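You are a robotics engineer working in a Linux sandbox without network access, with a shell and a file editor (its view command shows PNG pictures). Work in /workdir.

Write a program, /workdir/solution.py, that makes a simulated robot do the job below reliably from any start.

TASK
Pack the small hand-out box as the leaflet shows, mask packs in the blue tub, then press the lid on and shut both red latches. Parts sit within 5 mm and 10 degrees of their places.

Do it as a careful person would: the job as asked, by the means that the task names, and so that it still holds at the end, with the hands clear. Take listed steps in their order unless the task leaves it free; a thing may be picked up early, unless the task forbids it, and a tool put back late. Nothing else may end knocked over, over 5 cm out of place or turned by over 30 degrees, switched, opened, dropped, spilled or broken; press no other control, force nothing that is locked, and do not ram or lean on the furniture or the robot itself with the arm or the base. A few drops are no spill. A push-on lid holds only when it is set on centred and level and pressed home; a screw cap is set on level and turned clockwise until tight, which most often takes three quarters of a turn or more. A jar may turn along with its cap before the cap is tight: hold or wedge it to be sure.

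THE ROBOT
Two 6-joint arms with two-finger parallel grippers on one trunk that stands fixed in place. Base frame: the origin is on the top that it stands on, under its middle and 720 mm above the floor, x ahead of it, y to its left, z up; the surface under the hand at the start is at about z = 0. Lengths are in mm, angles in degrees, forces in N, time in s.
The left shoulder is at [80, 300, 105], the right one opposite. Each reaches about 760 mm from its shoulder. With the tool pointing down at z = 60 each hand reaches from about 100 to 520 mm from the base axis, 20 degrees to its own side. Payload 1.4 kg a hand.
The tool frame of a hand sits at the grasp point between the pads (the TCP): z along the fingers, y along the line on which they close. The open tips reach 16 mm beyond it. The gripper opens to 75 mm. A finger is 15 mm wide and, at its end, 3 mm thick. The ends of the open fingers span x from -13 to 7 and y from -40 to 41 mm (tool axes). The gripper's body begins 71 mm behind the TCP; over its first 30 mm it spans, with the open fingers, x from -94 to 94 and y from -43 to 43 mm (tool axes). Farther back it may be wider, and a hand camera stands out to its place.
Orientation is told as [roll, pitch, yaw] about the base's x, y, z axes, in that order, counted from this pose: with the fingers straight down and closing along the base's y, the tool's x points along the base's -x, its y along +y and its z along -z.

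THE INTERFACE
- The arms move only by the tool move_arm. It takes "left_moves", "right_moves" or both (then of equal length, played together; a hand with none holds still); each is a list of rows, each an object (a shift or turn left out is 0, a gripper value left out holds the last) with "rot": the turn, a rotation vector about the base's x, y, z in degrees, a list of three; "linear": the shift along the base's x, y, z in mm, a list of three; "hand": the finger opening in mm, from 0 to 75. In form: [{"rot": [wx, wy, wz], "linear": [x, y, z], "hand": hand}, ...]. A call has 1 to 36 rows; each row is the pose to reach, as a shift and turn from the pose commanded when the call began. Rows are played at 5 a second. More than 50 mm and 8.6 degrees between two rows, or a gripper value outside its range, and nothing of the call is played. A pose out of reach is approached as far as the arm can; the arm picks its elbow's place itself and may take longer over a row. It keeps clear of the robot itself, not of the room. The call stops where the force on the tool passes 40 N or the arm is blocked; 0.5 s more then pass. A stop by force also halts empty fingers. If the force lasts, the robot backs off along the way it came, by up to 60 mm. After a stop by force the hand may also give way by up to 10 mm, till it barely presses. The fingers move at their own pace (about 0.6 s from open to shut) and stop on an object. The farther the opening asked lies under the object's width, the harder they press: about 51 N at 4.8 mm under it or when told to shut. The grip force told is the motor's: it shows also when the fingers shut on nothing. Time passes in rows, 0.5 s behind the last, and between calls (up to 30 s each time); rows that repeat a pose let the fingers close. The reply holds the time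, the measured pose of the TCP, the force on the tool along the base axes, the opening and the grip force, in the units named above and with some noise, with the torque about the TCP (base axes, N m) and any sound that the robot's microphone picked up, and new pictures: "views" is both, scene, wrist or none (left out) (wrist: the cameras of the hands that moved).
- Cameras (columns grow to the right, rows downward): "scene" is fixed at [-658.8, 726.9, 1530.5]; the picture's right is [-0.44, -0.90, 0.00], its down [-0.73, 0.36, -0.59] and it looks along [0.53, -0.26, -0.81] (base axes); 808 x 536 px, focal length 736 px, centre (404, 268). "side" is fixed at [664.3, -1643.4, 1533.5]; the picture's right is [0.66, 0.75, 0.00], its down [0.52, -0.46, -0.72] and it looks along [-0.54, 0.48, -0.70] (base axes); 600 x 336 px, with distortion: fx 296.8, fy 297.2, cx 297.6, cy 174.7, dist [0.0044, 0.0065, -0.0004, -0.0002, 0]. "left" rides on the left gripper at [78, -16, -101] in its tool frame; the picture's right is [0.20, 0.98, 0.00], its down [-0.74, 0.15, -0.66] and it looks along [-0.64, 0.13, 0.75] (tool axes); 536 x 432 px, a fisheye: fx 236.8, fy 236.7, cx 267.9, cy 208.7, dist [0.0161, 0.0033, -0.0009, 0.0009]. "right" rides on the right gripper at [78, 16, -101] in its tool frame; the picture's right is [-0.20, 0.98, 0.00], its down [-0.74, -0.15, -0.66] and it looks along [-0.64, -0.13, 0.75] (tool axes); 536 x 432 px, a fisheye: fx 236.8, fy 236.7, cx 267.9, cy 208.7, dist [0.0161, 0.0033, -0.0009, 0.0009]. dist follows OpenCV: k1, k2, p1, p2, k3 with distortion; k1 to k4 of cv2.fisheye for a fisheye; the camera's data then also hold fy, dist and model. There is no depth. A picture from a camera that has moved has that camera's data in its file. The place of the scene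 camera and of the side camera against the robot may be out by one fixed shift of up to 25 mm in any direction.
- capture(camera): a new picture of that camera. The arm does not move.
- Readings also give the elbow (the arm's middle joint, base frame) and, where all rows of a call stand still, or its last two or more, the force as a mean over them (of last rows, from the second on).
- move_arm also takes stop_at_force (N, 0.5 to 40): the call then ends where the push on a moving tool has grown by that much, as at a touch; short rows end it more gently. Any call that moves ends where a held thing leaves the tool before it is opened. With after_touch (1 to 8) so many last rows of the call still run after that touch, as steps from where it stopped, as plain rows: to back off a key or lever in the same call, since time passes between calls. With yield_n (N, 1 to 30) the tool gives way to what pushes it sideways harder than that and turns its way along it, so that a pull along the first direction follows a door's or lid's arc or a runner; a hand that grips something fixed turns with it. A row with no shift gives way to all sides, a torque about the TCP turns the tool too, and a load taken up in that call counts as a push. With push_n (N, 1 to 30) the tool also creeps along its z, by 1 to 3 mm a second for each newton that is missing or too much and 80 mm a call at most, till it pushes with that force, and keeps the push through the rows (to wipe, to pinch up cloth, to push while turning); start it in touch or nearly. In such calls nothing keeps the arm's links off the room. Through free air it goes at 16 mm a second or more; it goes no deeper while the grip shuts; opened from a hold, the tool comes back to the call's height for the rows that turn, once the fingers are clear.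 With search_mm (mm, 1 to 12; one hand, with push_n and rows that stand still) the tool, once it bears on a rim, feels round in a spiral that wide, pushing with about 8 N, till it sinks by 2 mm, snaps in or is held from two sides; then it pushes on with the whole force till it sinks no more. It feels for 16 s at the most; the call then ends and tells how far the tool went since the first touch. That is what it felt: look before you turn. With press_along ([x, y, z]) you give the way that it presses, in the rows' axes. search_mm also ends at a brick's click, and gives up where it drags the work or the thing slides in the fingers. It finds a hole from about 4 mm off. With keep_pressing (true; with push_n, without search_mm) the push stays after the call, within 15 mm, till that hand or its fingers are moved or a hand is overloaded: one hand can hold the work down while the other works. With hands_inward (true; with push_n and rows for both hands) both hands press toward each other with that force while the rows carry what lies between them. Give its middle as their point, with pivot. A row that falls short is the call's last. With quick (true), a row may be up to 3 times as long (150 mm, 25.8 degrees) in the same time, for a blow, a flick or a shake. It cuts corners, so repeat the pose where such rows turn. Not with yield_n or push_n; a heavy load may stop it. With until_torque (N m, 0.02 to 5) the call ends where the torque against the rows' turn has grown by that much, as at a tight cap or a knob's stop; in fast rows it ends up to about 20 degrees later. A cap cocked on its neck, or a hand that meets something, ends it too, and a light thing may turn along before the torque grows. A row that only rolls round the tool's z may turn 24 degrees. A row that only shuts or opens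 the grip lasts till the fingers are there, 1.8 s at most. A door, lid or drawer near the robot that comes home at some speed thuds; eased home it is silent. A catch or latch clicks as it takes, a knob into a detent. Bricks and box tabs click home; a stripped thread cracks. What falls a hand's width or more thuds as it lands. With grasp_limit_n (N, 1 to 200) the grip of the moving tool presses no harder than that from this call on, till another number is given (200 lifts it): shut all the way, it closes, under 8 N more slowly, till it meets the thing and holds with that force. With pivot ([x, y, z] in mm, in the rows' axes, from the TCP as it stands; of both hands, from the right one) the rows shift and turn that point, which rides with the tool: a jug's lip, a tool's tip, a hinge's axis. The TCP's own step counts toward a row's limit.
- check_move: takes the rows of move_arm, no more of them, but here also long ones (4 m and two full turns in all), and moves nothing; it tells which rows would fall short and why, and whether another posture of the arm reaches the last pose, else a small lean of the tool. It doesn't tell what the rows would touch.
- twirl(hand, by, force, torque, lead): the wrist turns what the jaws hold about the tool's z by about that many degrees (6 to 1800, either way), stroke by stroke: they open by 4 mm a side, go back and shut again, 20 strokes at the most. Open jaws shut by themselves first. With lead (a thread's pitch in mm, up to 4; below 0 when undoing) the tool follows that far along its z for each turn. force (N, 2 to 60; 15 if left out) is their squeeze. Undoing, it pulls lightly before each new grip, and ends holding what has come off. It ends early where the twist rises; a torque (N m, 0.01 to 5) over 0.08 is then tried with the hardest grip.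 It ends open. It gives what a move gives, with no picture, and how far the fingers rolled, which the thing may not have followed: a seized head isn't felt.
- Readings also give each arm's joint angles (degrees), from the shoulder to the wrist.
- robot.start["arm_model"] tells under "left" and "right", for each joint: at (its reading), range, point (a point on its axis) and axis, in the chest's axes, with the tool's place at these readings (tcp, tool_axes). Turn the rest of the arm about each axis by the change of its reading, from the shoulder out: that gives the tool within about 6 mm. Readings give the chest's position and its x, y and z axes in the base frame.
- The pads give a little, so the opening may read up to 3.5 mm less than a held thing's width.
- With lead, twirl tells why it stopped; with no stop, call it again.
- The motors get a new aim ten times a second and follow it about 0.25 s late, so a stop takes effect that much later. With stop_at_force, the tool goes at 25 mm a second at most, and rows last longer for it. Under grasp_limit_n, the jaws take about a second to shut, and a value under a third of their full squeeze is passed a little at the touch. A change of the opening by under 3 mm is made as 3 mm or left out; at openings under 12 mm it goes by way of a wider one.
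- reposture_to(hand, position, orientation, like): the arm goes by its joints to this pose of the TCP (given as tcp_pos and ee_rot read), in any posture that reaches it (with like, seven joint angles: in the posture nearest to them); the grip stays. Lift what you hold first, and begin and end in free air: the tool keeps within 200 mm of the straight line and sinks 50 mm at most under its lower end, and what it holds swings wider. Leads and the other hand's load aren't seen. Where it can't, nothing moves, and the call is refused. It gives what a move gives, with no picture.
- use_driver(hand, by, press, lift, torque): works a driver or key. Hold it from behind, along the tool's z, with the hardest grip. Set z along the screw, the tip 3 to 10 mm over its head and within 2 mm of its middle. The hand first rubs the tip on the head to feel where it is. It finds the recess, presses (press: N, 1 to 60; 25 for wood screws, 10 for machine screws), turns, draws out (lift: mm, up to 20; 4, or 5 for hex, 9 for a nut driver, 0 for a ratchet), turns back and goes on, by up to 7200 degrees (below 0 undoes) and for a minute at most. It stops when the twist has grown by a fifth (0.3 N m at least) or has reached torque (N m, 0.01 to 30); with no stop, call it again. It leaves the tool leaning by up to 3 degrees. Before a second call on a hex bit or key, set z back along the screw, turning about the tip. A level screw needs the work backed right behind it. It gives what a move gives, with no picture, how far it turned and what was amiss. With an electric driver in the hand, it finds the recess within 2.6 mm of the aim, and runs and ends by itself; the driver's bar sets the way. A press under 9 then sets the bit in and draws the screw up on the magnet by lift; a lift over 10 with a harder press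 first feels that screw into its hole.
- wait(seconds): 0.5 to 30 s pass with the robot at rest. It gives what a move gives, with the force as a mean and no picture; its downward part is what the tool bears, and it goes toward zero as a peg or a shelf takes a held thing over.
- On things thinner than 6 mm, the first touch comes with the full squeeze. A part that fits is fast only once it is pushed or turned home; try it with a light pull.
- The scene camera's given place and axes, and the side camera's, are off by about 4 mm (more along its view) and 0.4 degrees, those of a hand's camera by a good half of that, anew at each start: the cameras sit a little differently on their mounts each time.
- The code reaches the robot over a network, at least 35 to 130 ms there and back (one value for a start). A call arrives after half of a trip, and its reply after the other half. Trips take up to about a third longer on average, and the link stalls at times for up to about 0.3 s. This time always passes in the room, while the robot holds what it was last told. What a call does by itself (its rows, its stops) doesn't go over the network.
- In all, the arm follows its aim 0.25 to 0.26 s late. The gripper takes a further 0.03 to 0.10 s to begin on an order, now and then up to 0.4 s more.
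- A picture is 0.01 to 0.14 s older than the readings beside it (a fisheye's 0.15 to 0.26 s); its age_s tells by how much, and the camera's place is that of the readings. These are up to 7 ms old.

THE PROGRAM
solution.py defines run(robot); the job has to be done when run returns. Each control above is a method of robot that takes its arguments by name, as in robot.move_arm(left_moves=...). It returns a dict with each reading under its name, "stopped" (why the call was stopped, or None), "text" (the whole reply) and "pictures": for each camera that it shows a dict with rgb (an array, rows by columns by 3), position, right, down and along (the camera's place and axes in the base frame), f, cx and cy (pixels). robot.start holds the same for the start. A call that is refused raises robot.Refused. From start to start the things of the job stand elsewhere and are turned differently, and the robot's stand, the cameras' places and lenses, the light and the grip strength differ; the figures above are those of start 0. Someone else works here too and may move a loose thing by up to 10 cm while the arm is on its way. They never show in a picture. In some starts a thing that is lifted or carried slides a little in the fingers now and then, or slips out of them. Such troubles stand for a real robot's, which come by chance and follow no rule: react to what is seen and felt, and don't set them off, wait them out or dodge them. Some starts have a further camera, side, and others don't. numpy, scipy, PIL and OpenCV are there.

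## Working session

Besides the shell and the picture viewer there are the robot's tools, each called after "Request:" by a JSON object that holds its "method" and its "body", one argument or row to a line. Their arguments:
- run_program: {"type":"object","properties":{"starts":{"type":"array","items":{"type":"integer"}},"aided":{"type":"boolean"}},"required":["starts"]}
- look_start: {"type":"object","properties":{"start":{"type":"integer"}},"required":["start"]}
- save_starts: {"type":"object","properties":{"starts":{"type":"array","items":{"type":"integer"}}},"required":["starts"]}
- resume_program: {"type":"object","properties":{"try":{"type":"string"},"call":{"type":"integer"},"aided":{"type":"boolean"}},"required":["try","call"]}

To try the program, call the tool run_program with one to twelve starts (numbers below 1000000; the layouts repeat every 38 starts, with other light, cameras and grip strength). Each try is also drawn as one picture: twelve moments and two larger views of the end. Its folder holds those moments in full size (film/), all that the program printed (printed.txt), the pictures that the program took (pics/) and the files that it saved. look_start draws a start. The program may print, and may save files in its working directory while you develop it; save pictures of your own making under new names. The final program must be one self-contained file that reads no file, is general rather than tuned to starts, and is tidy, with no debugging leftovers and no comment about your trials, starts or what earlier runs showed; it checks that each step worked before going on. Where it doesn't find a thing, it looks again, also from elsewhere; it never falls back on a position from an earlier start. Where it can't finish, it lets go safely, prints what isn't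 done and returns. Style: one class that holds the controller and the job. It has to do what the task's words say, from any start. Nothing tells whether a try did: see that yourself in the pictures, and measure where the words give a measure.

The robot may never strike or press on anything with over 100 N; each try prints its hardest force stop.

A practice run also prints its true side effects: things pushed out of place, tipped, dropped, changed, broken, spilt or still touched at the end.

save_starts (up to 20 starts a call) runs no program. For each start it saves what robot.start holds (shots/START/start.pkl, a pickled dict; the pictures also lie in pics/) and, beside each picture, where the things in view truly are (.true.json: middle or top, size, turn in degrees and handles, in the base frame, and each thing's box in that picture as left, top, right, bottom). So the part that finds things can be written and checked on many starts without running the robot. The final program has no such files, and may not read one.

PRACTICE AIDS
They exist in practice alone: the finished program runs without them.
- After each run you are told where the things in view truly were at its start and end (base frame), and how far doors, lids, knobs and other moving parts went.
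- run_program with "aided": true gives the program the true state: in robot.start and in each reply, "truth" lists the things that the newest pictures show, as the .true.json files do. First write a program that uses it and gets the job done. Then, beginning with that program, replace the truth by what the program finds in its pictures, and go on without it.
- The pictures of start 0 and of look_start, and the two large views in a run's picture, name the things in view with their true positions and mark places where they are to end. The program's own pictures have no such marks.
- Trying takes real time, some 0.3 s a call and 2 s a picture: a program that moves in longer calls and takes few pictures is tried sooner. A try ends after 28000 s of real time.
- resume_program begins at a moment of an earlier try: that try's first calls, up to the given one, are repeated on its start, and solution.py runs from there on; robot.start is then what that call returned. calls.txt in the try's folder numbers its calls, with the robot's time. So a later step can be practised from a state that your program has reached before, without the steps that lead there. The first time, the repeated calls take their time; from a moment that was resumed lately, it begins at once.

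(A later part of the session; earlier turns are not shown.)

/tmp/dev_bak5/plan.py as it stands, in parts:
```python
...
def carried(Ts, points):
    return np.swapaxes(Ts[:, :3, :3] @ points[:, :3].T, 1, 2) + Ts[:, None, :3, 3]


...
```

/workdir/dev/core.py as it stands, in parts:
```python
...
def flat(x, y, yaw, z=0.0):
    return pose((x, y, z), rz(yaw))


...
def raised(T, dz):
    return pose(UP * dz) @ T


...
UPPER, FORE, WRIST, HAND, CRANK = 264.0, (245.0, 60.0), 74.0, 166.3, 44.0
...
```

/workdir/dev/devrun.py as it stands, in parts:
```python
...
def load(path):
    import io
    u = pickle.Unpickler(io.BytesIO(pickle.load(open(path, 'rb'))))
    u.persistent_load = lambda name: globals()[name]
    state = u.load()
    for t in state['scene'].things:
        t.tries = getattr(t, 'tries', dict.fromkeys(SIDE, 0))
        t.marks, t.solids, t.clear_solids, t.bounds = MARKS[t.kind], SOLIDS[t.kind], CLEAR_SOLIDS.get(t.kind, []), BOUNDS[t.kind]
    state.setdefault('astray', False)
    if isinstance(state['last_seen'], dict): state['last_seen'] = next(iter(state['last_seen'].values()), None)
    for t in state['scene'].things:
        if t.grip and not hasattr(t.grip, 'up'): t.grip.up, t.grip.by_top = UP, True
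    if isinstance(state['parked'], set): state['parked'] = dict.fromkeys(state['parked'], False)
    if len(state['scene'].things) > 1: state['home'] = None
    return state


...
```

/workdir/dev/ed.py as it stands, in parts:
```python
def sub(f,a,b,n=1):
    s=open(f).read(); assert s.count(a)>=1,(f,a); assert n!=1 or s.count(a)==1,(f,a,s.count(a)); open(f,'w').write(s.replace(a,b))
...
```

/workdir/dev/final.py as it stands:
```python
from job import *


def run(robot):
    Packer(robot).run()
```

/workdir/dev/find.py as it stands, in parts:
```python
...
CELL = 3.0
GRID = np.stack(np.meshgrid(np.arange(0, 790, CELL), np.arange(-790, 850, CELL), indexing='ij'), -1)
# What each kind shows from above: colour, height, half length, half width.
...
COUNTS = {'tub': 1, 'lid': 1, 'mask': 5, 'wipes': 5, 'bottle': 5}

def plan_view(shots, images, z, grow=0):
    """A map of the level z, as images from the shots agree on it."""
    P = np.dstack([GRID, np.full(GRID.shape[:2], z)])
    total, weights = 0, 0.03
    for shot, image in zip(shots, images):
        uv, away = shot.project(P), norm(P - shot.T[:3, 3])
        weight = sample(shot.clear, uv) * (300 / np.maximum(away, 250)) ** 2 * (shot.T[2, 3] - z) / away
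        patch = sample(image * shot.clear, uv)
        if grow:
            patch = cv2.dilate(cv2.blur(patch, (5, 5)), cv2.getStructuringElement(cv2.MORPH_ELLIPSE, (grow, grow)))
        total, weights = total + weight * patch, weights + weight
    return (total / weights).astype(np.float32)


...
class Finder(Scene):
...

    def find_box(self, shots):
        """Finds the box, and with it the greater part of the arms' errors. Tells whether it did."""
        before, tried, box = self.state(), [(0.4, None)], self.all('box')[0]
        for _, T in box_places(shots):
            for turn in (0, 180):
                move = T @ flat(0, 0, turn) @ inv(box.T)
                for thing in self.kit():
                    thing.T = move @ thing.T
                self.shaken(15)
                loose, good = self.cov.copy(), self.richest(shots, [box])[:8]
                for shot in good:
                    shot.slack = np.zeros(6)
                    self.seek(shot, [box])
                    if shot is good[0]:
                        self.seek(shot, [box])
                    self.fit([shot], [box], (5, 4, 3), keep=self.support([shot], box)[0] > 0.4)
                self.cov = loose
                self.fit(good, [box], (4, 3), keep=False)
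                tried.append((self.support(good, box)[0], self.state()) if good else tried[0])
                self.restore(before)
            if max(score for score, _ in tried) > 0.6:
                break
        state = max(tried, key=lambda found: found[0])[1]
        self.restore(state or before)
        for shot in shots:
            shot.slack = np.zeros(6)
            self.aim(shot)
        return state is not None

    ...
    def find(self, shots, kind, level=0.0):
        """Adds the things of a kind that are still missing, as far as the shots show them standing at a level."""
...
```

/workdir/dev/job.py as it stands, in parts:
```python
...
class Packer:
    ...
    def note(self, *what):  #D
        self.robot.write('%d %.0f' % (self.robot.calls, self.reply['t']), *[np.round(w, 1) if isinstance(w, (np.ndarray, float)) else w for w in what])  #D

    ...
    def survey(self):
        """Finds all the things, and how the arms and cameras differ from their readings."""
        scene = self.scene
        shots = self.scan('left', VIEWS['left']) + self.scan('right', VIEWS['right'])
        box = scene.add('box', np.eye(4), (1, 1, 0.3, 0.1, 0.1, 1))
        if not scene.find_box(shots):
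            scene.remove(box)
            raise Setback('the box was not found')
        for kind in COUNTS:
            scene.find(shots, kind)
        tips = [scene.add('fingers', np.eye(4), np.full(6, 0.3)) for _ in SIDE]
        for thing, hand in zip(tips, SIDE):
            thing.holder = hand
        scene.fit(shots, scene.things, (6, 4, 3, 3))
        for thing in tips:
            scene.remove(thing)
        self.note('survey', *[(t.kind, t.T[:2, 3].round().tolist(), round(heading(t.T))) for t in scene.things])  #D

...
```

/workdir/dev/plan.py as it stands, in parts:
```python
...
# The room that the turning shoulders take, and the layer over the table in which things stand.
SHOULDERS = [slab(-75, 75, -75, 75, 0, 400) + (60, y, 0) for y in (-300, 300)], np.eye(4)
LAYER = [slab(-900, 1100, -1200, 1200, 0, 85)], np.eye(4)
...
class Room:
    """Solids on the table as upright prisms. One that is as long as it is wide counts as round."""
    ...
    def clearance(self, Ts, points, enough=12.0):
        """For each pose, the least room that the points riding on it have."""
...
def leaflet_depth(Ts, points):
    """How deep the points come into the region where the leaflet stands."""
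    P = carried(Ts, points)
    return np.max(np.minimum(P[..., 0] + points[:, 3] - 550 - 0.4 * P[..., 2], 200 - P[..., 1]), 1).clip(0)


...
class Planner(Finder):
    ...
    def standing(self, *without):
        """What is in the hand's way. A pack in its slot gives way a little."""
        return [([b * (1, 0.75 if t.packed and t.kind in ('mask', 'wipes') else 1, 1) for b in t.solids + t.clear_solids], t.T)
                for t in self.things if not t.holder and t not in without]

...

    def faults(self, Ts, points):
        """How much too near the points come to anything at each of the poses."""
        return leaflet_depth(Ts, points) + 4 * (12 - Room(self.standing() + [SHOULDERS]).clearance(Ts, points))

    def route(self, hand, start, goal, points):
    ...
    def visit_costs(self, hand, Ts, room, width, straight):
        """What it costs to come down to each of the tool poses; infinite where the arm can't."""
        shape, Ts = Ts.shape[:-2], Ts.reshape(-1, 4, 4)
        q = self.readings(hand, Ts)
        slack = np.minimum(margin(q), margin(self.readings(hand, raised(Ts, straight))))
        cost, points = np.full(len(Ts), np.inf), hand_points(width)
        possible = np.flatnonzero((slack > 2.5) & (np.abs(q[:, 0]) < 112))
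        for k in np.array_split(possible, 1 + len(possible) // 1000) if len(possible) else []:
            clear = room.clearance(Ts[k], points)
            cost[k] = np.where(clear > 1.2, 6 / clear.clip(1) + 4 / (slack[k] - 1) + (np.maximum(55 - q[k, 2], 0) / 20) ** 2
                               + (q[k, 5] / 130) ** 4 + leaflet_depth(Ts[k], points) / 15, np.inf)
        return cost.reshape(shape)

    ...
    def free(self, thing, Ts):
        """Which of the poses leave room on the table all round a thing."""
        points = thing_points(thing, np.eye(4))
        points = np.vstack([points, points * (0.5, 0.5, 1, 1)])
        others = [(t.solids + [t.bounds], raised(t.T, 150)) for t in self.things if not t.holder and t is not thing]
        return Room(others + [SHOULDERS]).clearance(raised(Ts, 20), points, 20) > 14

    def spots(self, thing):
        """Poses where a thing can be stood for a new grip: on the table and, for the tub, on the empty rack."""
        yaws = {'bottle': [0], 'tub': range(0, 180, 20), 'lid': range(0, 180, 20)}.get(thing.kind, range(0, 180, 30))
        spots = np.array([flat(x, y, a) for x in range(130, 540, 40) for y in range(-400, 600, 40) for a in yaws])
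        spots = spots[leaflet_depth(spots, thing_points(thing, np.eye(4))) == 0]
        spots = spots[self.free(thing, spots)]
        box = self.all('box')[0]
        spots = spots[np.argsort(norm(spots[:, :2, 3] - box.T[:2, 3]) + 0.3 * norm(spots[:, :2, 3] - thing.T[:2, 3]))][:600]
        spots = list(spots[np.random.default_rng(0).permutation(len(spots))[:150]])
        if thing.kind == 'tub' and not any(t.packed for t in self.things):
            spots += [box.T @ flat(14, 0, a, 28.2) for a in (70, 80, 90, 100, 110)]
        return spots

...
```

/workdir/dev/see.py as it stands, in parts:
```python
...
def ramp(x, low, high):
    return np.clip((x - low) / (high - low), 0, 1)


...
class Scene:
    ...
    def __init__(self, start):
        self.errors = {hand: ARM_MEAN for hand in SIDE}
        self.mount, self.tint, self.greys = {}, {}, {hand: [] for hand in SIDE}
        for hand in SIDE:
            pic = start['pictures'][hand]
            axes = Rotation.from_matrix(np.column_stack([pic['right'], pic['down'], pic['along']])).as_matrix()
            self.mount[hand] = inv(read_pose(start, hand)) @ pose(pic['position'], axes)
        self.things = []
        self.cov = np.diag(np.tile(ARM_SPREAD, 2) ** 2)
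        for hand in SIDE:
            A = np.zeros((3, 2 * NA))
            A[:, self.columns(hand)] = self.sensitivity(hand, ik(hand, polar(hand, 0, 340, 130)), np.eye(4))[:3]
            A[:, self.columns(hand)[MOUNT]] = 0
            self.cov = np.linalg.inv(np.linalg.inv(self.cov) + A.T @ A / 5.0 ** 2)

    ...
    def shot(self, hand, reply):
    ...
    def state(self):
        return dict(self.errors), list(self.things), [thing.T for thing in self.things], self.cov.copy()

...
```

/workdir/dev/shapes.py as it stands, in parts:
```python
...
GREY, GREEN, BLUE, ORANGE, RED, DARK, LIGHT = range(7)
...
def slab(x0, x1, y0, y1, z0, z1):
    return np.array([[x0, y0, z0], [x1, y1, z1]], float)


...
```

```bash
cd /workdir/dev; cat > /tmp/e6.py <<'E'
from ed import *
sub('find.py', "np.arange(-790, 850, CELL)", "np.arange(-790, 950, CELL)")
sub('find.py', '''def plan_view(shots, images, z, grow=0):
    """A map of the level z, as images from the shots agree on it."""
    P = np.dstack([GRID, np.full(GRID.shape[:2], z)])''', '''def plan_view(shots, images, z, grow=0, grid=GRID):
    """A map of the level z, as images from the shots agree on it."""
    P = np.dstack([grid, np.full(grid.shape[:2], z)])''')
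sub('find.py', '''    def find_box(self, shots):''', '''    def find_wall(self, shots):
        """Finds where the tan wall rises at the table's left end."""
        grid = np.moveaxis(np.mgrid[100:700:20, 600:1101:5], 0, -1)
        tan = plan_view(shots, [ramp(shot.maps[ORANGE], 0.1, 0.3) for shot in shots], 0, grid=grid)
        self.wall = grid[0, np.argmax(np.r_[np.percentile(tan, 70, 0)[:-1], 1] > 0.5), 1]

    def find_box(self, shots):''')
sub('see.py', "        self.things = []\n", "        self.things, self.wall = [], 630\n")
sub('job.py', """        for kind in COUNTS:
            scene.find(shots, kind)
""", """        scene.find_wall(shots)
        for kind in COUNTS:
            scene.find(shots, kind)
""")
sub('job.py', "self.note('survey', ", "self.note('survey', scene.wall, ")
sub('plan.py', "SHOULDERS = [slab(-75, 75, -75, 75, 0, 400)", "SHOULDERS = [slab(-75, 75, -75, 75, 0, 220)")
sub('plan.py', '''    def faults(self, Ts, points):
        """How much too near the points come to anything at each of the poses."""
        return leaflet_depth(Ts, points) + 4 * (12 - Room(self.standing() + [SHOULDERS]).clearance(Ts, points))
''', '''    def wall_depth(self, Ts, points):
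        return np.max(carried(Ts, points)[..., 1] + points[:, 3] + 12 - self.wall, 1).clip(0)

    def trespass(self, Ts, points):
        """How badly the points on a hand, or the wrist over them, come too near the leaflet or the wall."""
        return leaflet_depth(Ts, points) + 8 * self.wall_depth(Ts, np.vstack([points, (-CRANK, 0, -HAND - WRIST, 88)]))

    def faults(self, Ts, points):
        """How much too near the points on a hand come to anything at each of the poses."""
        return self.trespass(Ts, points) + 4 * (12 - Room(self.standing() + [SHOULDERS]).clearance(Ts, points))
''')
sub('plan.py', "+ (q[k, 5] / 130) ** 4 + leaflet_depth(Ts[k], points) / 15, np.inf)", "+ (q[k, 5] / 130) ** 4 + self.trespass(Ts[k], points) / 15, np.inf)")
sub('plan.py', "        return Room(others + [SHOULDERS]).clearance(raised(Ts, 20), points, 20) > 14", "        return Room(others + [SHOULDERS]).clearance(raised(Ts, 20), points, 20) - self.wall_depth(Ts, points) > 14")
sub('plan.py', "[flat(x, y, a) for x in range(130, 540, 40) for y in range(-400, 600, 40) for a in yaws]", "[flat(x, self.wall - y, a) for x in range(130, 540, 40) for y in range(200, 1300, 40) for a in yaws]")
sub('devrun.py', "    state.setdefault('astray', False)\n", "    state.setdefault('astray', False)\n    state['scene'].wall = getattr(state['scene'], 'wall', 900)\n")
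E
PYTHONPATH=. python3 /tmp/e6.py; sed -i 's/^    view=plan_view.*/    sc.find_wall(shots); print(run, s, E_[s][0], sc.wall); continue/' t49.py; python3 t49.py | tail -18; for r in 57 59; do echo == $r; ./nt.sh 030_start$r '|spot' | sed -n '/injected/,$p' | grep -v -E "rests.*True" | head -42; done
```

```text
022_start3 3 None 745
022_start9 9 None 750
023_start22 22 752.0 750
023_start9 9 None 750
027_start39 1 836.0 855
027_start42 4 764.0 745
027_start45 7 932.0 955
027_start46 8 None 850
029_start48 10 552.0 950
029_start50 12 860.0 855
029_start51 13 500.0 950
029_start53 15 580.0 945
029_start54 16 968.0 860
029_start55 17 784.0 745
030_start56 18 652.0 655
030_start57 19 896.0 900
030_start58 20 964.0 955
030_start59 21 968.0 950
== 57
62 SETBACK injected mask 16
64 226 SLIPPED mask [234.6 219.3 113.5] set()
64 226 SETBACK a mask slipped out of the fingers
67 240 spot mask [(0.25, 0.0, 0), (0.23, 0.0, 18), (0.16, 0.12, 0), (0.12, 0.0, 24)] none
69 252 spot mask [(0.31, 0.17, 130), (0.3, 0.25, 341), (0.28, 0.68, 377), (0.23, 0.44, 208)] [377.5 354.6  11.6]
72 266 spot close mask 3 [(0.42, 0.76, 2525), (0.38, 0.76, 2578), (0.2, 0.75, 2559), (0.14, 0.0, 2)]
72 FOUND mask [380.3 355.1   9. ] [0.0, 1.0, 0.0] -53 [([374.0, 355.0, 9.0], -52.0, 90)]
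72 266 ==== mask left 2.1 lean 0 at [ 0.  0. 47.] [111.5 439.7] -> [  0. -34.   3.] 
85 309 ==== mask left 3.2 lean -12 at [ 0.  0. 47.] [409.2 689.4] -> [ 0. 68.  3.] 
98 348 ==== pick mask left 4.3 lean 0 at [-28.   0.  28.] [ 0. -1. -0.] [380.2 354.6   9. ]
104 370 ==== pass 4.1 [17.  0. 47.] 0.0 [252.9  18.3 159. ] [0.4 0.5 0.8]
121 428 rests [ -35.  -344.8   -7.9] 6.2 False ([38], 0.88, 73)
121 428 ==== mask left 2.2 lean 0 at [ 0.  0. 47.] [ 170.4 -122. ] -> [  0. -68.   3.] 
134 469 ==== wipes right 1.6 lean 0 at [ 0.  0. 47.] [ 261.3 -160.6] -> [ 33.3 -34.    4. ] 
149 514    in hand [ -8.9   0.1   2.9  -0.  -11.   -0. ] 20.5 SLID
158 539    in hand [-11.5  -0.2  -0.8  -0.1 -13.   -0.2] 20.5 SLID
158 539 SETBACK a wipes would not go in
165 557 rests [ -23.1 -196.6   -3.2] 35.5 False ([57], 0.95, 104)
165 557 ==== wipes left 1.5 lean 0 at [ 0.  0. 47.] [172.8 -85.2] -> [ 33.3 -34.    4. ] 
180 602 ==== wipes right 2.2 lean 0 at [ 0.  0. 47.] [ 321.3 -422.1] -> [33.3  0.   4. ] 
195 648 ==== wipes right 2.4 lean 0 at [ 0.  0. 47.] [ 200.5 -319.8] -> [33.3 34.   4. ] 
200 SETBACK injected wipes 21
202 674 SLIPPED wipes [296.1  91.9 102.9] set()
202 674 SETBACK a wipes slipped out of the fingers
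205 685 spot wipes [(0.67, 0.97, 3102), (0.67, 0.96, 3119), (0.31, 0.0, -38), (0.3, 0.0, -28)] [332.   55.6  49. ]
209 703 spot close wipes 3 [(0.68, 0.81, 10447), (0.68, 0.81, 10742), (0.43, 0.82, 10191), (0.43, 0.0, 94)]
209 FOUND wipes [332.2  55.4  50.7] [-0.19, 0.78, 0.59] 85 [([329.0, 56.0, 50.0], -95.0, 54)]
209 703 ==== pick bottle left 0.9 lean 0 at [ 0.  0. 58.] [ 0.2  0.  -1. ] [437.3 113.8  32.4]
220 738 rests [122.7  90.   -3.5] 0.2 False ([23], 0.93, 42)
222 746 SETBACK a wipes is out of reach
224 756 SETBACK a wipes is out of reach
226 766 SETBACK a wipes is out of reach
228 776 SETBACK a wipes is out of reach
230 785 SETBACK a wipes is out of reach
232 795 SETBACK a wipes is out of reach
234 805 SETBACK a wipes is out of reach
236 814 SETBACK a wipes is out of reach
238 824 SETBACK a wipes is out of reach
240 834 SETBACK a wipes is out of reach
242 844 SETBACK a wipes is out of reach
244 853 SETBACK a wipes is out of reach
== 59
64 SETBACK injected mask 4
66 239 SLIPPED mask [371.8 278.3 118.8] set()
66 239 SETBACK a mask slipped out of the fingers
69 250 spot mask [(0.14, 0.0, 10), (0.13, 0.0, 6)] none
70 257 spot mask [(0.24, 0.0, 13), (0.23, 0.0, 12), (0.22, 0.0, 11)] none
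72 266 spot mask [(0.3, 0.0, 12), (0.24, 0.0, 13), (0.23, 0.0, 13)] none
73 274 spot mask [(0.3, 0.0, 10), (0.24, 0.0, 13), (0.23, 0.0, 13)] none
75 289 spot mask [(0.22, 0.0, 61), (0.17, 0.0, 68), (0.12, 0.0, 31)] none
77 304 spot mask [(0.23, 0.0, 60), (0.16, 0.0, 61), (0.11, 0.0, 34)] none
78 311 spot mask [(0.56, 0.0, 423), (0.41, 0.0, 416), (0.32, 0.0, 400)] none
80 323 spot mask [(0.55, 0.0, 402), (0.45, 0.0, 32), (0.44, 0.0, 24), (0.41, 0.0, 419)] none
83 339 spot mask [(0.46, 0.0, 33), (0.45, 0.0, 25), (0.19, 0.0, 27)] none
86 353 spot mask [(0.53, 0.0, 413)] none
87 359 spot mask [(0.25, 0.0, 7), (0.23, 0.0, 14), (0.22, 0.0, 8), (0.22, 0.0, 7)] none
89 372 spot mask [(0.59, 0.0, 394)] none
91 383 spot mask [(0.59, 0.0, 397)] none
92 388 spot mask [(0.34, 0.0, -1), (0.31, 0.0, 5), (0.27, 0.0, 7)] none
93 395 spot mask [] none
94 400 spot mask [(0.57, 0.3, 208), (0.4, 0.15, 259), (0.39, 0.16, 259), (0.37, 0.16, 255)] none
94 400 SETBACK not found: mask
94 400 ==== mask left 2.9 lean 12 at [ 0.  0. 47.] [307.9 768. ] -> [ 0. 34.  3.] 
110 450 ==== mask left 7.5 lean 0 at [-32.   0.  47.] [318.8 401.8] -> [ 0. 68.  3.] 
124 495 spot mask [(0.12, 0.0, 0), (0.12, 0.0, 3), (0.12, 0.0, 0), (0.11, 0.0, 3)] none
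126 505 spot mask [(0.21, 0.0, 33), (0.18, 0.0, 21), (0.13, 0.0, 0), (0.12, 0.0, 3)] none
128 518 spot mask [(0.2, 0.0, 30), (0.18, 0.0, 16), (0.13, 0.0, 0), (0.12, 0.0, 3)] none
129 526 spot mask [(0.2, 0.0, 29), (0.18, 0.0, 16), (0.18, 0.0, 30), (0.15, 0.0, 27)] none
131 538 spot mask [(0.44, 0.0, 20), (0.37, 0.0, 24), (0.18, 0.0, 30), (0.15, 0.0, 11)] none
133 552 spot mask [(0.21, 0.0, 0), (0.21, 0.0, 0), (0.19, 0.0, 13), (0.19, 0.0, -3)] none
135 567 spot mask [(0.15, 0.0, 3), (0.14, 0.0, -6), (0.13, 0.0, -13), (0.13, 0.0, 3)] none
137 580 spot mask [(0.14, 0.0, 0), (0.14, 0.0, -5), (0.13, 0.0, -13), (0.13, 0.0, 3)] none
138 588 spot mask [(0.17, 0.0, 4), (0.14, 0.0, 4), (0.14, 0.08, -18), (0.1, 0.04, -10)] none
139 596 spot mask [(0.59, 0.5, 347), (0.58, 0.59, 344), (0.15, 0.0, -3), (0.13, 0.0, -12)] [354.6 679.4  34.7]
142 612 spot close mask 3 [(0.63, 0.98, 4831), (0.56, 0.98, 4822), (0.18, 0.98, 4231), (0.17, 0.98, 4722)]
142 FOUND mask [370.5 667.8  28. ] [-0.0, 0.0, 1.0] -145 [([369.0, 665.0, 28.0], -146.0, 0)]
142 612 ==== mask left 2.5 lean 0 at [ 0.  0. 47.] [370.5 667.8] -> [  0. -68.   3.] 
154 651 ==== wipes left 1.4 lean 0 at [ 0.  0. 47.] [173.3 -45.5] -> [ 33.3 -34.    4. ] 
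168 690 ==== wipes left 2.1 lean 0 at [ 0.  0. 47.] [316.2 -90.5] -> [33.3 -0.   4. ] 
183 731 ==== wipes left 2.9 lean 12 at [ 0.  0. 47.] [ 183.2 -206.1] -> [33.3 34.   4. ] 
189 SETBACK injected wipes 17
191 756 SLIPPED wipes [376.7 175.1 107.2] set()
191 756 SETBACK a wipes slipped out of the fingers
193 764 spot wipes [(0.72, 0.93, 3533), (0.42, 0.93, 3467), (0.4, 0.93, 3719), (0.32, 0.03, -44)] [387.9 170.1  32.5]
```

```bash
cd /workdir/dev; ls -la; wc -l core.py shapes.py see.py find.py plan.py job.py devrun.py final.py head.txt; cat conf.json; cat build.py
```

```text
total 219872
drwxr-xr-x 2 agent agent      4096 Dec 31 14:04 .
drwxr-xr-x 8 agent agent      4096 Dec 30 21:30 ..
-rw-r--r-- 1 agent agent       899 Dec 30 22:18 G.pkl
-rw-r--r-- 1 agent agent      1330 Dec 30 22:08 a.py
-rw-r--r-- 1 agent agent       148 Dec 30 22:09 all3.sh
-rw-r--r-- 1 agent agent      2182 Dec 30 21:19 ba0.py
-rw-r--r-- 1 agent agent      7971 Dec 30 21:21 ba1.py
-rw-r--r-- 1 agent agent       667 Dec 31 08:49 build.py
-rw-r--r-- 1 agent agent      1539 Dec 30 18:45 cam.py
-rw-r--r-- 1 agent agent        90 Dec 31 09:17 conf.json
-rw-r--r-- 1 agent agent      4756 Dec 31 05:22 core.py
-rw-r--r-- 1 agent agent      6285 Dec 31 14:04 devrun.py
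-rw-r--r-- 1 agent agent       279 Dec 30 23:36 ed.py
-rw-r--r-- 1 agent agent      1949 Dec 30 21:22 err1.py
-rw-r--r-- 1 agent agent      1454 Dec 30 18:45 ex1.py
-rw-r--r-- 1 agent agent      2597 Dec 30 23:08 ex2.py
-rw-r--r-- 1 agent agent      1539 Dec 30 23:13 ex3.py
-rw-r--r-- 1 agent agent      2579 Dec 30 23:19 ex4.py
-rw-r--r-- 1 agent agent      3099 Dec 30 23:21 ex5.py
-rw-r--r-- 1 agent agent      1410 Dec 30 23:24 ex6.py
-rw-r--r-- 1 agent agent      2664 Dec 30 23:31 ex7.py
-rw-r--r-- 1 agent agent      1389 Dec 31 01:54 ex8.py
-rw-r--r-- 1 agent agent        60 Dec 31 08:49 final.py
-rw-r--r-- 1 agent agent     21182 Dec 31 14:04 find.py
-rw-r--r-- 1 agent agent      1578 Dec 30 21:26 fing.py
-rw-r--r-- 1 agent agent      1325 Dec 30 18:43 geo.py
-rw-r--r-- 1 agent agent      3310 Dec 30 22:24 gfit.py
-rw-r--r-- 1 agent agent       397 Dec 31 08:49 head.txt
-rw-r--r-- 1 agent agent     38626 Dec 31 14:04 job.py
-rw-r--r-- 1 agent agent      2447 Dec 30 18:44 kin.py
-rw-r--r-- 1 agent agent      1041 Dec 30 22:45 lg.py
-rw-r--r-- 1 agent agent      1078 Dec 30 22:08 lids.pkl
-rw-r--r-- 1 agent agent       451 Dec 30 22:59 lk.py
-rwxr-xr-x 1 agent agent       222 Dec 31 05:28 nt.sh
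-rw-r--r-- 1 agent agent      1617 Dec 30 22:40 o1.txt
-rw-r--r-- 1 agent agent      1617 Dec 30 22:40 o2.txt
-rw-r--r-- 1 agent agent       555 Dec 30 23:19 pk.py
-rw-r--r-- 1 agent agent     29594 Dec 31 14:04 plan.py
-rw-r--r-- 1 agent agent      2475 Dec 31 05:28 replay.py
-rw-r--r-- 1 agent agent      1092 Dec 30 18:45 run1.py
-rw-r--r-- 1 agent agent       965 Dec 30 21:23 run2.py
-rw-r--r-- 1 agent agent      2828 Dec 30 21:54 run3.py
-rw-r--r-- 1 agent agent 224628808 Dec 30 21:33 s3.pkl
-rw-r--r-- 1 agent agent     22452 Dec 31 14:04 see.py
-rw-r--r-- 1 agent agent      6077 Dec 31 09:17 shapes.py
-rw-r--r-- 1 agent agent      1659 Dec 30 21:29 t1.py
-rw-r--r-- 1 agent agent      1700 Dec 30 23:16 t10.py
-rw-r--r-- 1 agent agent      1028 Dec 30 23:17 t11.py
-rw-r--r-- 1 agent agent      1533 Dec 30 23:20 t12.py
-rw-r--r-- 1 agent agent      3399 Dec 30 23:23 t13.py
-rw-r--r-- 1 agent agent      1140 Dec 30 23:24 t14.py
-rw-r--r-- 1 agent agent       750 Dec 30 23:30 t15.py
-rw-r--r-- 1 agent agent      1361 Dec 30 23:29 t16.py
-rw-r--r-- 1 agent agent      1084 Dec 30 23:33 t17.py
-rw-r--r-- 1 agent agent      1088 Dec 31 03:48 t18.py
-rw-r--r-- 1 agent agent       729 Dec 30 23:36 t19.py
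-rw-r--r-- 1 agent agent      1059 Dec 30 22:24 t2.py
-rw-r--r-- 1 agent agent      1110 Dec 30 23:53 t20.py
-rw-r--r-- 1 agent agent       861 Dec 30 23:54 t21.py
-rw-r--r-- 1 agent agent      1001 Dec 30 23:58 t22.py
-rw-r--r-- 1 agent agent      2737 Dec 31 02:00 t23.py
-rw-r--r-- 1 agent agent      1210 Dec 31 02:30 t24.py
-rw-r--r-- 1 agent agent      1100 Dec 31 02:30 t25.py
-rw-r--r-- 1 agent agent       620 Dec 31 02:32 t26.py
-rw-r--r-- 1 agent agent       939 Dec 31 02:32 t27.py
-rw-r--r-- 1 agent agent       810 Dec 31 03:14 t28.py
-rw-r--r-- 1 agent agent       633 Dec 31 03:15 t29.py
-rw-r--r-- 1 agent agent      1888 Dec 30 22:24 t3.py
-rw-r--r-- 1 agent agent       308 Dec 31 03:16 t30.py
-rw-r--r-- 1 agent agent      1274 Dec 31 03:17 t31.py
-rw-r--r-- 1 agent agent      1665 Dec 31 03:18 t32.py
-rw-r--r-- 1 agent agent       276 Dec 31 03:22 t33.py
-rw-r--r-- 1 agent agent      1040 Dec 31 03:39 t34.py
-rw-r--r-- 1 agent agent      1156 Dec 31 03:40 t35.py
-rw-r--r-- 1 agent agent      1053 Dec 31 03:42 t36.py
-rw-r--r-- 1 agent agent      1091 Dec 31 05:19 t37.py
-rw-r--r-- 1 agent agent       805 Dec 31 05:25 t38.py
-rw-r--r-- 1 agent agent       492 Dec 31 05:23 t39.py
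-rw-r--r-- 1 agent agent       612 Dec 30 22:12 t4.py
-rw-r--r-- 1 agent agent      1179 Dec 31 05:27 t40.py
-rw-r--r-- 1 agent agent       637 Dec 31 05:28 t41.py
-rw-r--r-- 1 agent agent       376 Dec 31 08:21 t42.py
-rw-r--r-- 1 agent agent      1116 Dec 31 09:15 t43.py
-rw-r--r-- 1 agent agent       840 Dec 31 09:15 t44.py
-rw-r--r-- 1 agent agent       368 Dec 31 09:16 t45.py
-rw-r--r-- 1 agent agent       357 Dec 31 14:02 t46.py
-rw-r--r-- 1 agent agent       645 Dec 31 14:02 t47.py
-rw-r--r-- 1 agent agent       742 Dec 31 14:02 t48.py
-rw-r--r-- 1 agent agent      1855 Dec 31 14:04 t49.py
-rw-r--r-- 1 agent agent       715 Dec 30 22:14 t5.py
-rw-r--r-- 1 agent agent       610 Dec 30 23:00 t6.py
-rw-r--r-- 1 agent agent       731 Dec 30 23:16 t7.py
-rw-r--r-- 1 agent agent      1463 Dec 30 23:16 t8.py
-rw-r--r-- 1 agent agent      1485 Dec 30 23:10 t9.py
-rw-r--r-- 1 agent agent      3149 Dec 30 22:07 tv.py
-rw-r--r-- 1 agent agent      3120 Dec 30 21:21 vis.py
-rw-r--r-- 1 agent agent      2305 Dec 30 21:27 vw.py
   159 core.py
   112 shapes.py
   453 see.py
   393 find.py
   497 plan.py
   765 job.py
   131 devrun.py
     5 final.py
     6 head.txt
  2521 total
{"minutes": 45, "drops": {"mask": [[2,null]], "wipes": [[2,null]], "bottle": [[2,null]]}}
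import re, sys, os
seen = set()
def load(name):
    if name in seen: return ''
    seen.add(name)
    out = []
    for line in open(f'/workdir/dev/{name}.py'):
        m = re.match(r'from (\w+) import \*', line)
        out.append(load(m.group(1)) if m and os.path.exists(f'/workdir/dev/{m.group(1)}.py') else line)
    return ''.join(out)
text = load(sys.argv[1])
if sys.argv[1] == 'final':
    text = open('/workdir/dev/head.txt').read() + ''.join(l for l in text.splitlines(True) if not l.rstrip().endswith('#D'))
    text = re.sub(r'\n{3,}(?=    )', '\n\n', text)
    text = re.sub(r'\n+(?=# -{20})', '\n\n\n', text)
open('/workdir/solution.py', 'w').write(text)
```

```bash
cd /workdir/dev; cat head.txt core.py shapes.py final.py
```

```text
"""Packs the hand-out box: the tub, the mask packs, the wipes and the bottles; then the lid and its two latches.

The hand cameras keep one estimate of where the things are and of how the arms differ from their readings. Each step
is chosen from that estimate and checked by grip width, sound or a new picture. What is missing is looked for.
Lengths are in mm, angles in degrees, forces in N.
"""
import re
from collections import Counter

import cv2
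import numpy as np
from scipy.spatial import ConvexHull
from scipy.spatial.transform import Rotation

# ---------------------------------------------------------------- poses (mm, degrees)

DOWN = np.diag([-1.0, 1.0, -1.0])
UP = np.array([0.0, 0.0, 1.0])


def rx(a):
    c, s = np.cos(np.radians(a)), np.sin(np.radians(a))
    return np.array([[1, 0, 0], [0, c, -s], [0, s, c]])


def ry(a):
    c, s = np.cos(np.radians(a)), np.sin(np.radians(a))
    return np.array([[c, 0, s], [0, 1, 0], [-s, 0, c]])


def rz(a):
    c, s = np.cos(np.radians(a)), np.sin(np.radians(a))
    return np.array([[c, -s, 0], [s, c, 0], [0, 0, 1]])


def rotv(v):
    return cv2.Rodrigues(np.radians(np.asarray(v, float)))[0]


def vec(R):
    return np.degrees(Rotation.from_matrix(R).as_rotvec())


def pose(p=(0, 0, 0), R=None):
    T = np.eye(4)
    T[:3, 3] = p
    if R is not None:
        T[:3, :3] = R
    return T


def flat(x, y, yaw, z=0.0):
    return pose((x, y, z), rz(yaw))


def inv(T):
    return pose(-T[:3, :3].T @ T[:3, 3], T[:3, :3].T)


def apply(T, P):
    return np.asarray(P, float) @ T[:3, :3].T + T[:3, 3]


def carried(Ts, points):
    """Where the points are at each of many poses."""
    return np.swapaxes(Ts[:, :3, :3] @ points[:, :3].T, 1, 2) + Ts[:, None, :3, 3]


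def nudge(T, d):
    """T shifted by d[:3] and turned about its own origin by d[3:], along the outer axes."""
    return pose(T[:3, 3] + d[:3], rotv(d[3:]) @ T[:3, :3])


def gap(A, B):
    """The nudge that takes B to A."""
    return np.r_[A[:3, 3] - B[:3, 3], vec(A[:3, :3] @ B[:3, :3].T)]


def raised(T, dz):
    return pose(UP * dz) @ T


def heading(T):
    return np.degrees(np.arctan2(T[1, 0], T[0, 0]))


def wrap(a, period=360.0):
    return (a + period / 2) % period - period / 2


def norm(v):
    return np.linalg.norm(v, axis=-1)


def unit(v):
    return v / (norm(v)[..., None] + 1e-9)


# ---------------------------------------------------------------- the arms

SIDE = {'left': 1.0, 'right': -1.0}
LOW = np.array([-148.0, -88, 28, -88, 2, -118])
HIGH = np.array([173.0, 118, 175, 88, 178, 118])
UPPER, FORE, WRIST, HAND, CRANK = 264.0, (245.0, 60.0), 74.0, 166.3, 44.0


def shoulder(hand):
    return np.array([60.0, 300 * SIDE[hand], 105.0])


def chain(hand, q):
    """Joint points, joint axes and the tool's pose at the joint angles q."""
    s = SIDE[hand]
    R1 = rz(-s * q[0])
    R2, R3, R4 = R1 @ ry(q[1]), R1 @ ry(q[1] + q[2] - 90), R1 @ ry(q[1] + q[2] + q[3] - 180)
    R5 = R4 @ rx(s * (q[4] - 90))
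    R = R5 @ rz(s * q[5]) @ DOWN
    p1 = shoulder(hand)
    p2 = p1 + R1[:, 0] * 20
    p3 = p2 + R2[:, 2] * UPPER
    p4 = p3 + R3[:, 0] * FORE[0] + R3[:, 2] * FORE[1]
    p5 = p4 - R4[:, 2] * WRIST
    axes = [-s * UP, R1[:, 1], R1[:, 1], R1[:, 1], s * R4[:, 0], s * R5[:, 2]]
    return np.array([p1, p2, p3, p4, p5, p5]), np.array(axes), pose(p5 + R[:, 2] * HAND + R[:, 0] * CRANK, R)


def fk(hand, q):
    return chain(hand, q)[2]


def ik(hand, T):
    """Joint angles for one or many tool poses, elbow up. Beyond the arm's length the elbow comes out straight."""
    s, R = SIDE[hand], T[..., :3, :3]
    x, y, z = np.moveaxis(T[..., :3, 3] - R[..., 2] * HAND - R[..., 0] * CRANK - shoulder(hand), -1, 0)
    yaw, M = np.arctan2(y, x), R * np.diag(DOWN)
    ahead = np.cos(yaw) * M[..., 0, 2] + np.sin(yaw) * M[..., 1, 2]
    across = np.cos(yaw)[..., None] * M[..., 1, :] - np.sin(yaw)[..., None] * M[..., 0, :]
    pitch = np.arctan2(ahead, M[..., 2, 2])
    r, z = np.hypot(x, y) - 20 + WRIST * np.sin(pitch), z + WRIST * np.cos(pitch)
    d, f = np.hypot(r, z), np.hypot(*FORE)
    lean = np.arctan2(r, z) - np.arccos(np.clip((UPPER ** 2 + d * d - f * f) / (2 * UPPER * d), -1, 1))
    fore = np.arctan2(FORE[1], FORE[0]) - np.arctan2(z - UPPER * np.cos(lean), r - UPPER * np.sin(lean))
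    roll, turn = np.arcsin(np.clip(-across[..., 2], -1, 1)), np.arctan2(across[..., 0], across[..., 1])
    return np.degrees(np.stack([-s * yaw, lean, fore - lean, pitch - fore, s * roll, s * turn], -1)) + (0, 0, 90, 90, 90, 0)


def margin(q):
    """Degrees left to the nearest end of a joint's range."""
    return np.minimum(q - LOW, HIGH - q).min(-1)


def polar(hand, out, r, z, pitch=0.0, turn=0.0):
    """A tool pose told from an arm's foot: bearing and turn count outward, pitch counts inward."""
    s = SIDE[hand]
    R = rz(s * out)
    return pose(shoulder(hand) * (1, 1, 0) + R[:, 0] * r + UP * z, R @ ry(pitch) @ rz(s * turn) @ DOWN)


def read_pose(reply, hand):
    R = Rotation.from_euler('xyz', reply[hand + '_ee_rot'], degrees=True).as_matrix()
    return pose(reply[hand + '_tcp_pos'], R @ DOWN)


def other(hand):
    return 'left' if hand == 'right' else 'right'
from core import *

# ---------------------------------------------------------------- shapes

GREY, GREEN, BLUE, ORANGE, RED, DARK, LIGHT = range(7)


def rounded(l, w, r, z, n=4):
    a = np.radians(np.linspace(0, 90, n))
    q = np.c_[l - r + r * np.cos(a), w - r + r * np.sin(a)]
    q = np.vstack([q, q[::-1] * (-1, 1), -q, q[::-1] * (1, -1)])
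    return np.c_[q, np.full(len(q), float(z))]


def ring(r, z):
    return rounded(r, r, r, z, 6)


def slab(x0, x1, y0, y1, z0, z1):
    return np.array([[x0, y0, z0], [x1, y1, z1]], float)


def corners(b):
    return np.array([[x, y, z] for x in b[:, 0] for y in b[:, 1] for z in b[:, 2]])


def pebble(b, r):
    """Points on a block whose edges are rounded."""
    ways = unit(np.indices((2, 2, 2)).reshape(3, -1).T[1:] * 1.0)
    return np.vstack([c + np.sign(c - b.mean(0)) * (ways - 1) * r for c in corners(b)])


# A mark is a colour, a half width, points and, for print on a side, the axes along which that side faces outward.

def outline(colour, *points, facing=None):
    """A convex body that is seen as a patch of one colour."""
    return colour, 0.0, np.vstack(points).astype(float), facing


def line(half, *points, colour=GREY, facing=None):
    """A bright strip along a polyline."""
    return colour, half, np.vstack(points).astype(float), facing


# The lid's height on the box, a latch's hinge as told from the lid, and the latch's plate, lip and tab.
SEAT = 70.2
HINGE = pose((163, 0, -17))
LATCH = [slab(-1.5, 27.7, -35, 35, -1.5, 1.5), slab(25.2, 27.7, -33.3, 33.3, 0, 17.8), slab(24.9, 27.4, -21.6, 21.6, -11.2, 0)]
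OPEN_LATCH = np.array([[x, s * y, z] for x, y, z in ((158, 33.8, 59), (184.5, 33.8, 51.7), (190, 29.6, 68.3)) for s in (1, -1)])
# The slots of a row, and the ribs between them.
SLOTS, RIBS = np.arange(-2, 3) * 34.0, np.arange(-2.5, 3) * 34.0
# What the cameras see of each kind, in its own frame.
MARKS = {
    'box': [line(2.3, rounded(146.7, 105, 13.8, 73.9), (146.7, 91.2, 73.9)),
            *[line(1.5, (x, -92, 28.2), (x, 92, 28.2)) for x in (-20.6, 87.2, 119.3)],
            *[line(3.5, (-12, y, 19.8), (78, y, 19.8)) for y in RIBS],
            *[line(2.5, (95, y, 23.3), (111, y, 23.3)) for y in RIBS],
            *[outline(RED, OPEN_LATCH * (s, 1, 1)) for s in (1, -1)]],
    'tub': [outline(DARK, rounded(55.5, 94.5, 6, 41.9), rounded(52.9, 92.4, 6, 0)),
            *[line(4, (-40, y, 18), (40, y, 18)) for y in RIBS]],
    'mask': [outline(GREEN, rounded(49.6, 8.5, 0.1, 56, 2)),
             *[outline(BLUE, corners(slab(-22.7, 22.7, y, y, 20.2, 41.9)), facing=(0, 1, 0)) for y in (-9, 9)],
             *[outline(GREEN, corners(slab(-48.6, 48.6, y, y, 1.8, 14.5)), facing=(0, 1, 0)) for y in (-9, 9)]],
    'wipes': [outline(BLUE, *[rounded(45.7 - i, 10 - i, 4.5 - i, z, 3) for i, z in ((4, 0), (0, 4), (0, 53.5), (4, 57.5))]),
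              *[outline(ORANGE, rounded(30.2, 16.7, 6, y, 3)[:, [0, 2, 1]] + (0, 0, 28.6), facing=(0, 1, 0)) for y in (-10.5, 10.5)]],
    'bottle': [outline(ORANGE, ring(8.7, 50.5), ring(8.7, 65.4)),
               *[line(1.8, ring(13.1, z), (13.1, 0, z), colour=ORANGE, facing=(1, 1, 0)) for z in (9.9, 34)]],
    'lid': [outline(RED, pebble(slab(-60.5, 60.5, -8.7, 8.7, 26.3, 36), 2.3)),
            *[outline(RED, pebble(slab(s * 49.8, s * 59.9, -8.4, 8.4, 8.2, 29.3), 1)) for s in (1, -1)],
            *[outline(LIGHT, corners(slab(-121.8, 121.8, y - 7.6, y + 7.6, 8, 8))) for y in (-76.6, -40.8, 40.8, 76.6)]],
    'fingers': [(DARK, -1.0, np.array([(5.1, -18.9, -42), (3.5, -6.3, -9), (4.3, -1.9, 16),
                                       (4.3, 1.9, 16), (3.5, 6.3, -9), (5.1, 18.9, -42)]), None)],
}
# The blocks that each kind is made of: those that hide what is behind them, and those that are seen through.
SOLIDS = {
    'box': [slab(-22, -19, -97, 97, 0, 28), slab(85.7, 88.7, -97, 97, 0, 28), slab(117.8, 120.8, -97, 97, 0, 28),
            *[slab(-20, 120, y - 3.5, y + 3.5, 0, 22) for y in RIBS], slab(157, 191, -35, 35, 51, 70), slab(-191, -157, -35, 35, 51, 70)],
    'tub': [slab(-56, -52, -95, 95, 0, 44), slab(52, 56, -95, 95, 0, 44), slab(-56, 56, -95, -91, 0, 44), slab(-56, 56, 91, 95, 0, 44),
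            *[slab(-53, 53, y - 4.5, y + 4.5, 0, 19) for y in RIBS]],
    'mask': [slab(-50, 50, -9, 9, 0, 56)],
    'wipes': [slab(-44.5, 44.5, -10.5, 10.5, 0, 56), slab(-50, 50, -0.7, 0.7, 0, 56)],
    'bottle': [slab(-12, 12, -12, 12, 0, 45), slab(-8.5, 8.5, -8.5, 8.5, 45, 66)],
    'lid': [slab(-59, 59, -7.5, 7.5, 27, 35), slab(-59, -51, -7.5, 7.5, 8, 27), slab(51, 59, -7.5, 7.5, 8, 27)],
    'fingers': [slab(0, 0, 0, 0, 0, 0)],
}
CLEAR_SOLIDS = {
    'box': [slab(-150, -141, -107, 107, 0, 75), slab(141, 150, -107, 107, 0, 75),
            slab(-150, 150, -107, -99, 0, 75), slab(-150, 150, 99, 107, 0, 75)],
    'lid': [slab(-153, 153, -111, 111, 0, 7)],
}
BOUNDS = {kind: np.array([np.min(SOLIDS[kind] + CLEAR_SOLIDS.get(kind, []), (0, 1)), np.max(SOLIDS[kind] + CLEAR_SOLIDS.get(kind, []), (0, 1))])
          for kind in SOLIDS}
BOUNDS['box'] = slab(-150, 150, -107, 107, 0, 75)
MIDDLE = {kind: bounds.mean(0) for kind, bounds in BOUNDS.items()}
# A finger's sections: place along the tool, back edge, thickness.
FINGER = ((16.5, -10, 2.8), (-9, -31, 7), (-38, -65, 18), (-54, -94, 24))


def finger(width, side, part):
    """Corners of one of the three convex pieces of a finger, in tool axes."""
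    return np.array([[x, side * (width / 2 + y), z] for z, back, thick in FINGER[part:part + 2]
                     for x in (7.5, back) for y in (0, thick)])


def limbs(hand, tool):
    """The parts of an arm with its tool at a pose, each as a pose and blocks."""
    q = ik(hand, tool)
    points, R = chain(hand, q)[0], rz(-SIDE[hand] * q[0])
    return [(pose(points[1], R @ ry(q[1])), [slab(-45, 45, -50, 50, -45, 305)]),
            (pose(points[2], R @ ry(q[1] + q[2] - 90)), [slab(-40, 285, -45, 45, -20, 100)]),
            (tool, [slab(-32, 10, -38, 38, -20, 2), slab(-70, 10, -50, 50, -60, -20),
                    slab(-100, 100, -50, 50, -130, -60), slab(-95, 5, -50, 50, -260, -130)])]
from job import *


def run(robot):
    Packer(robot).run()
```

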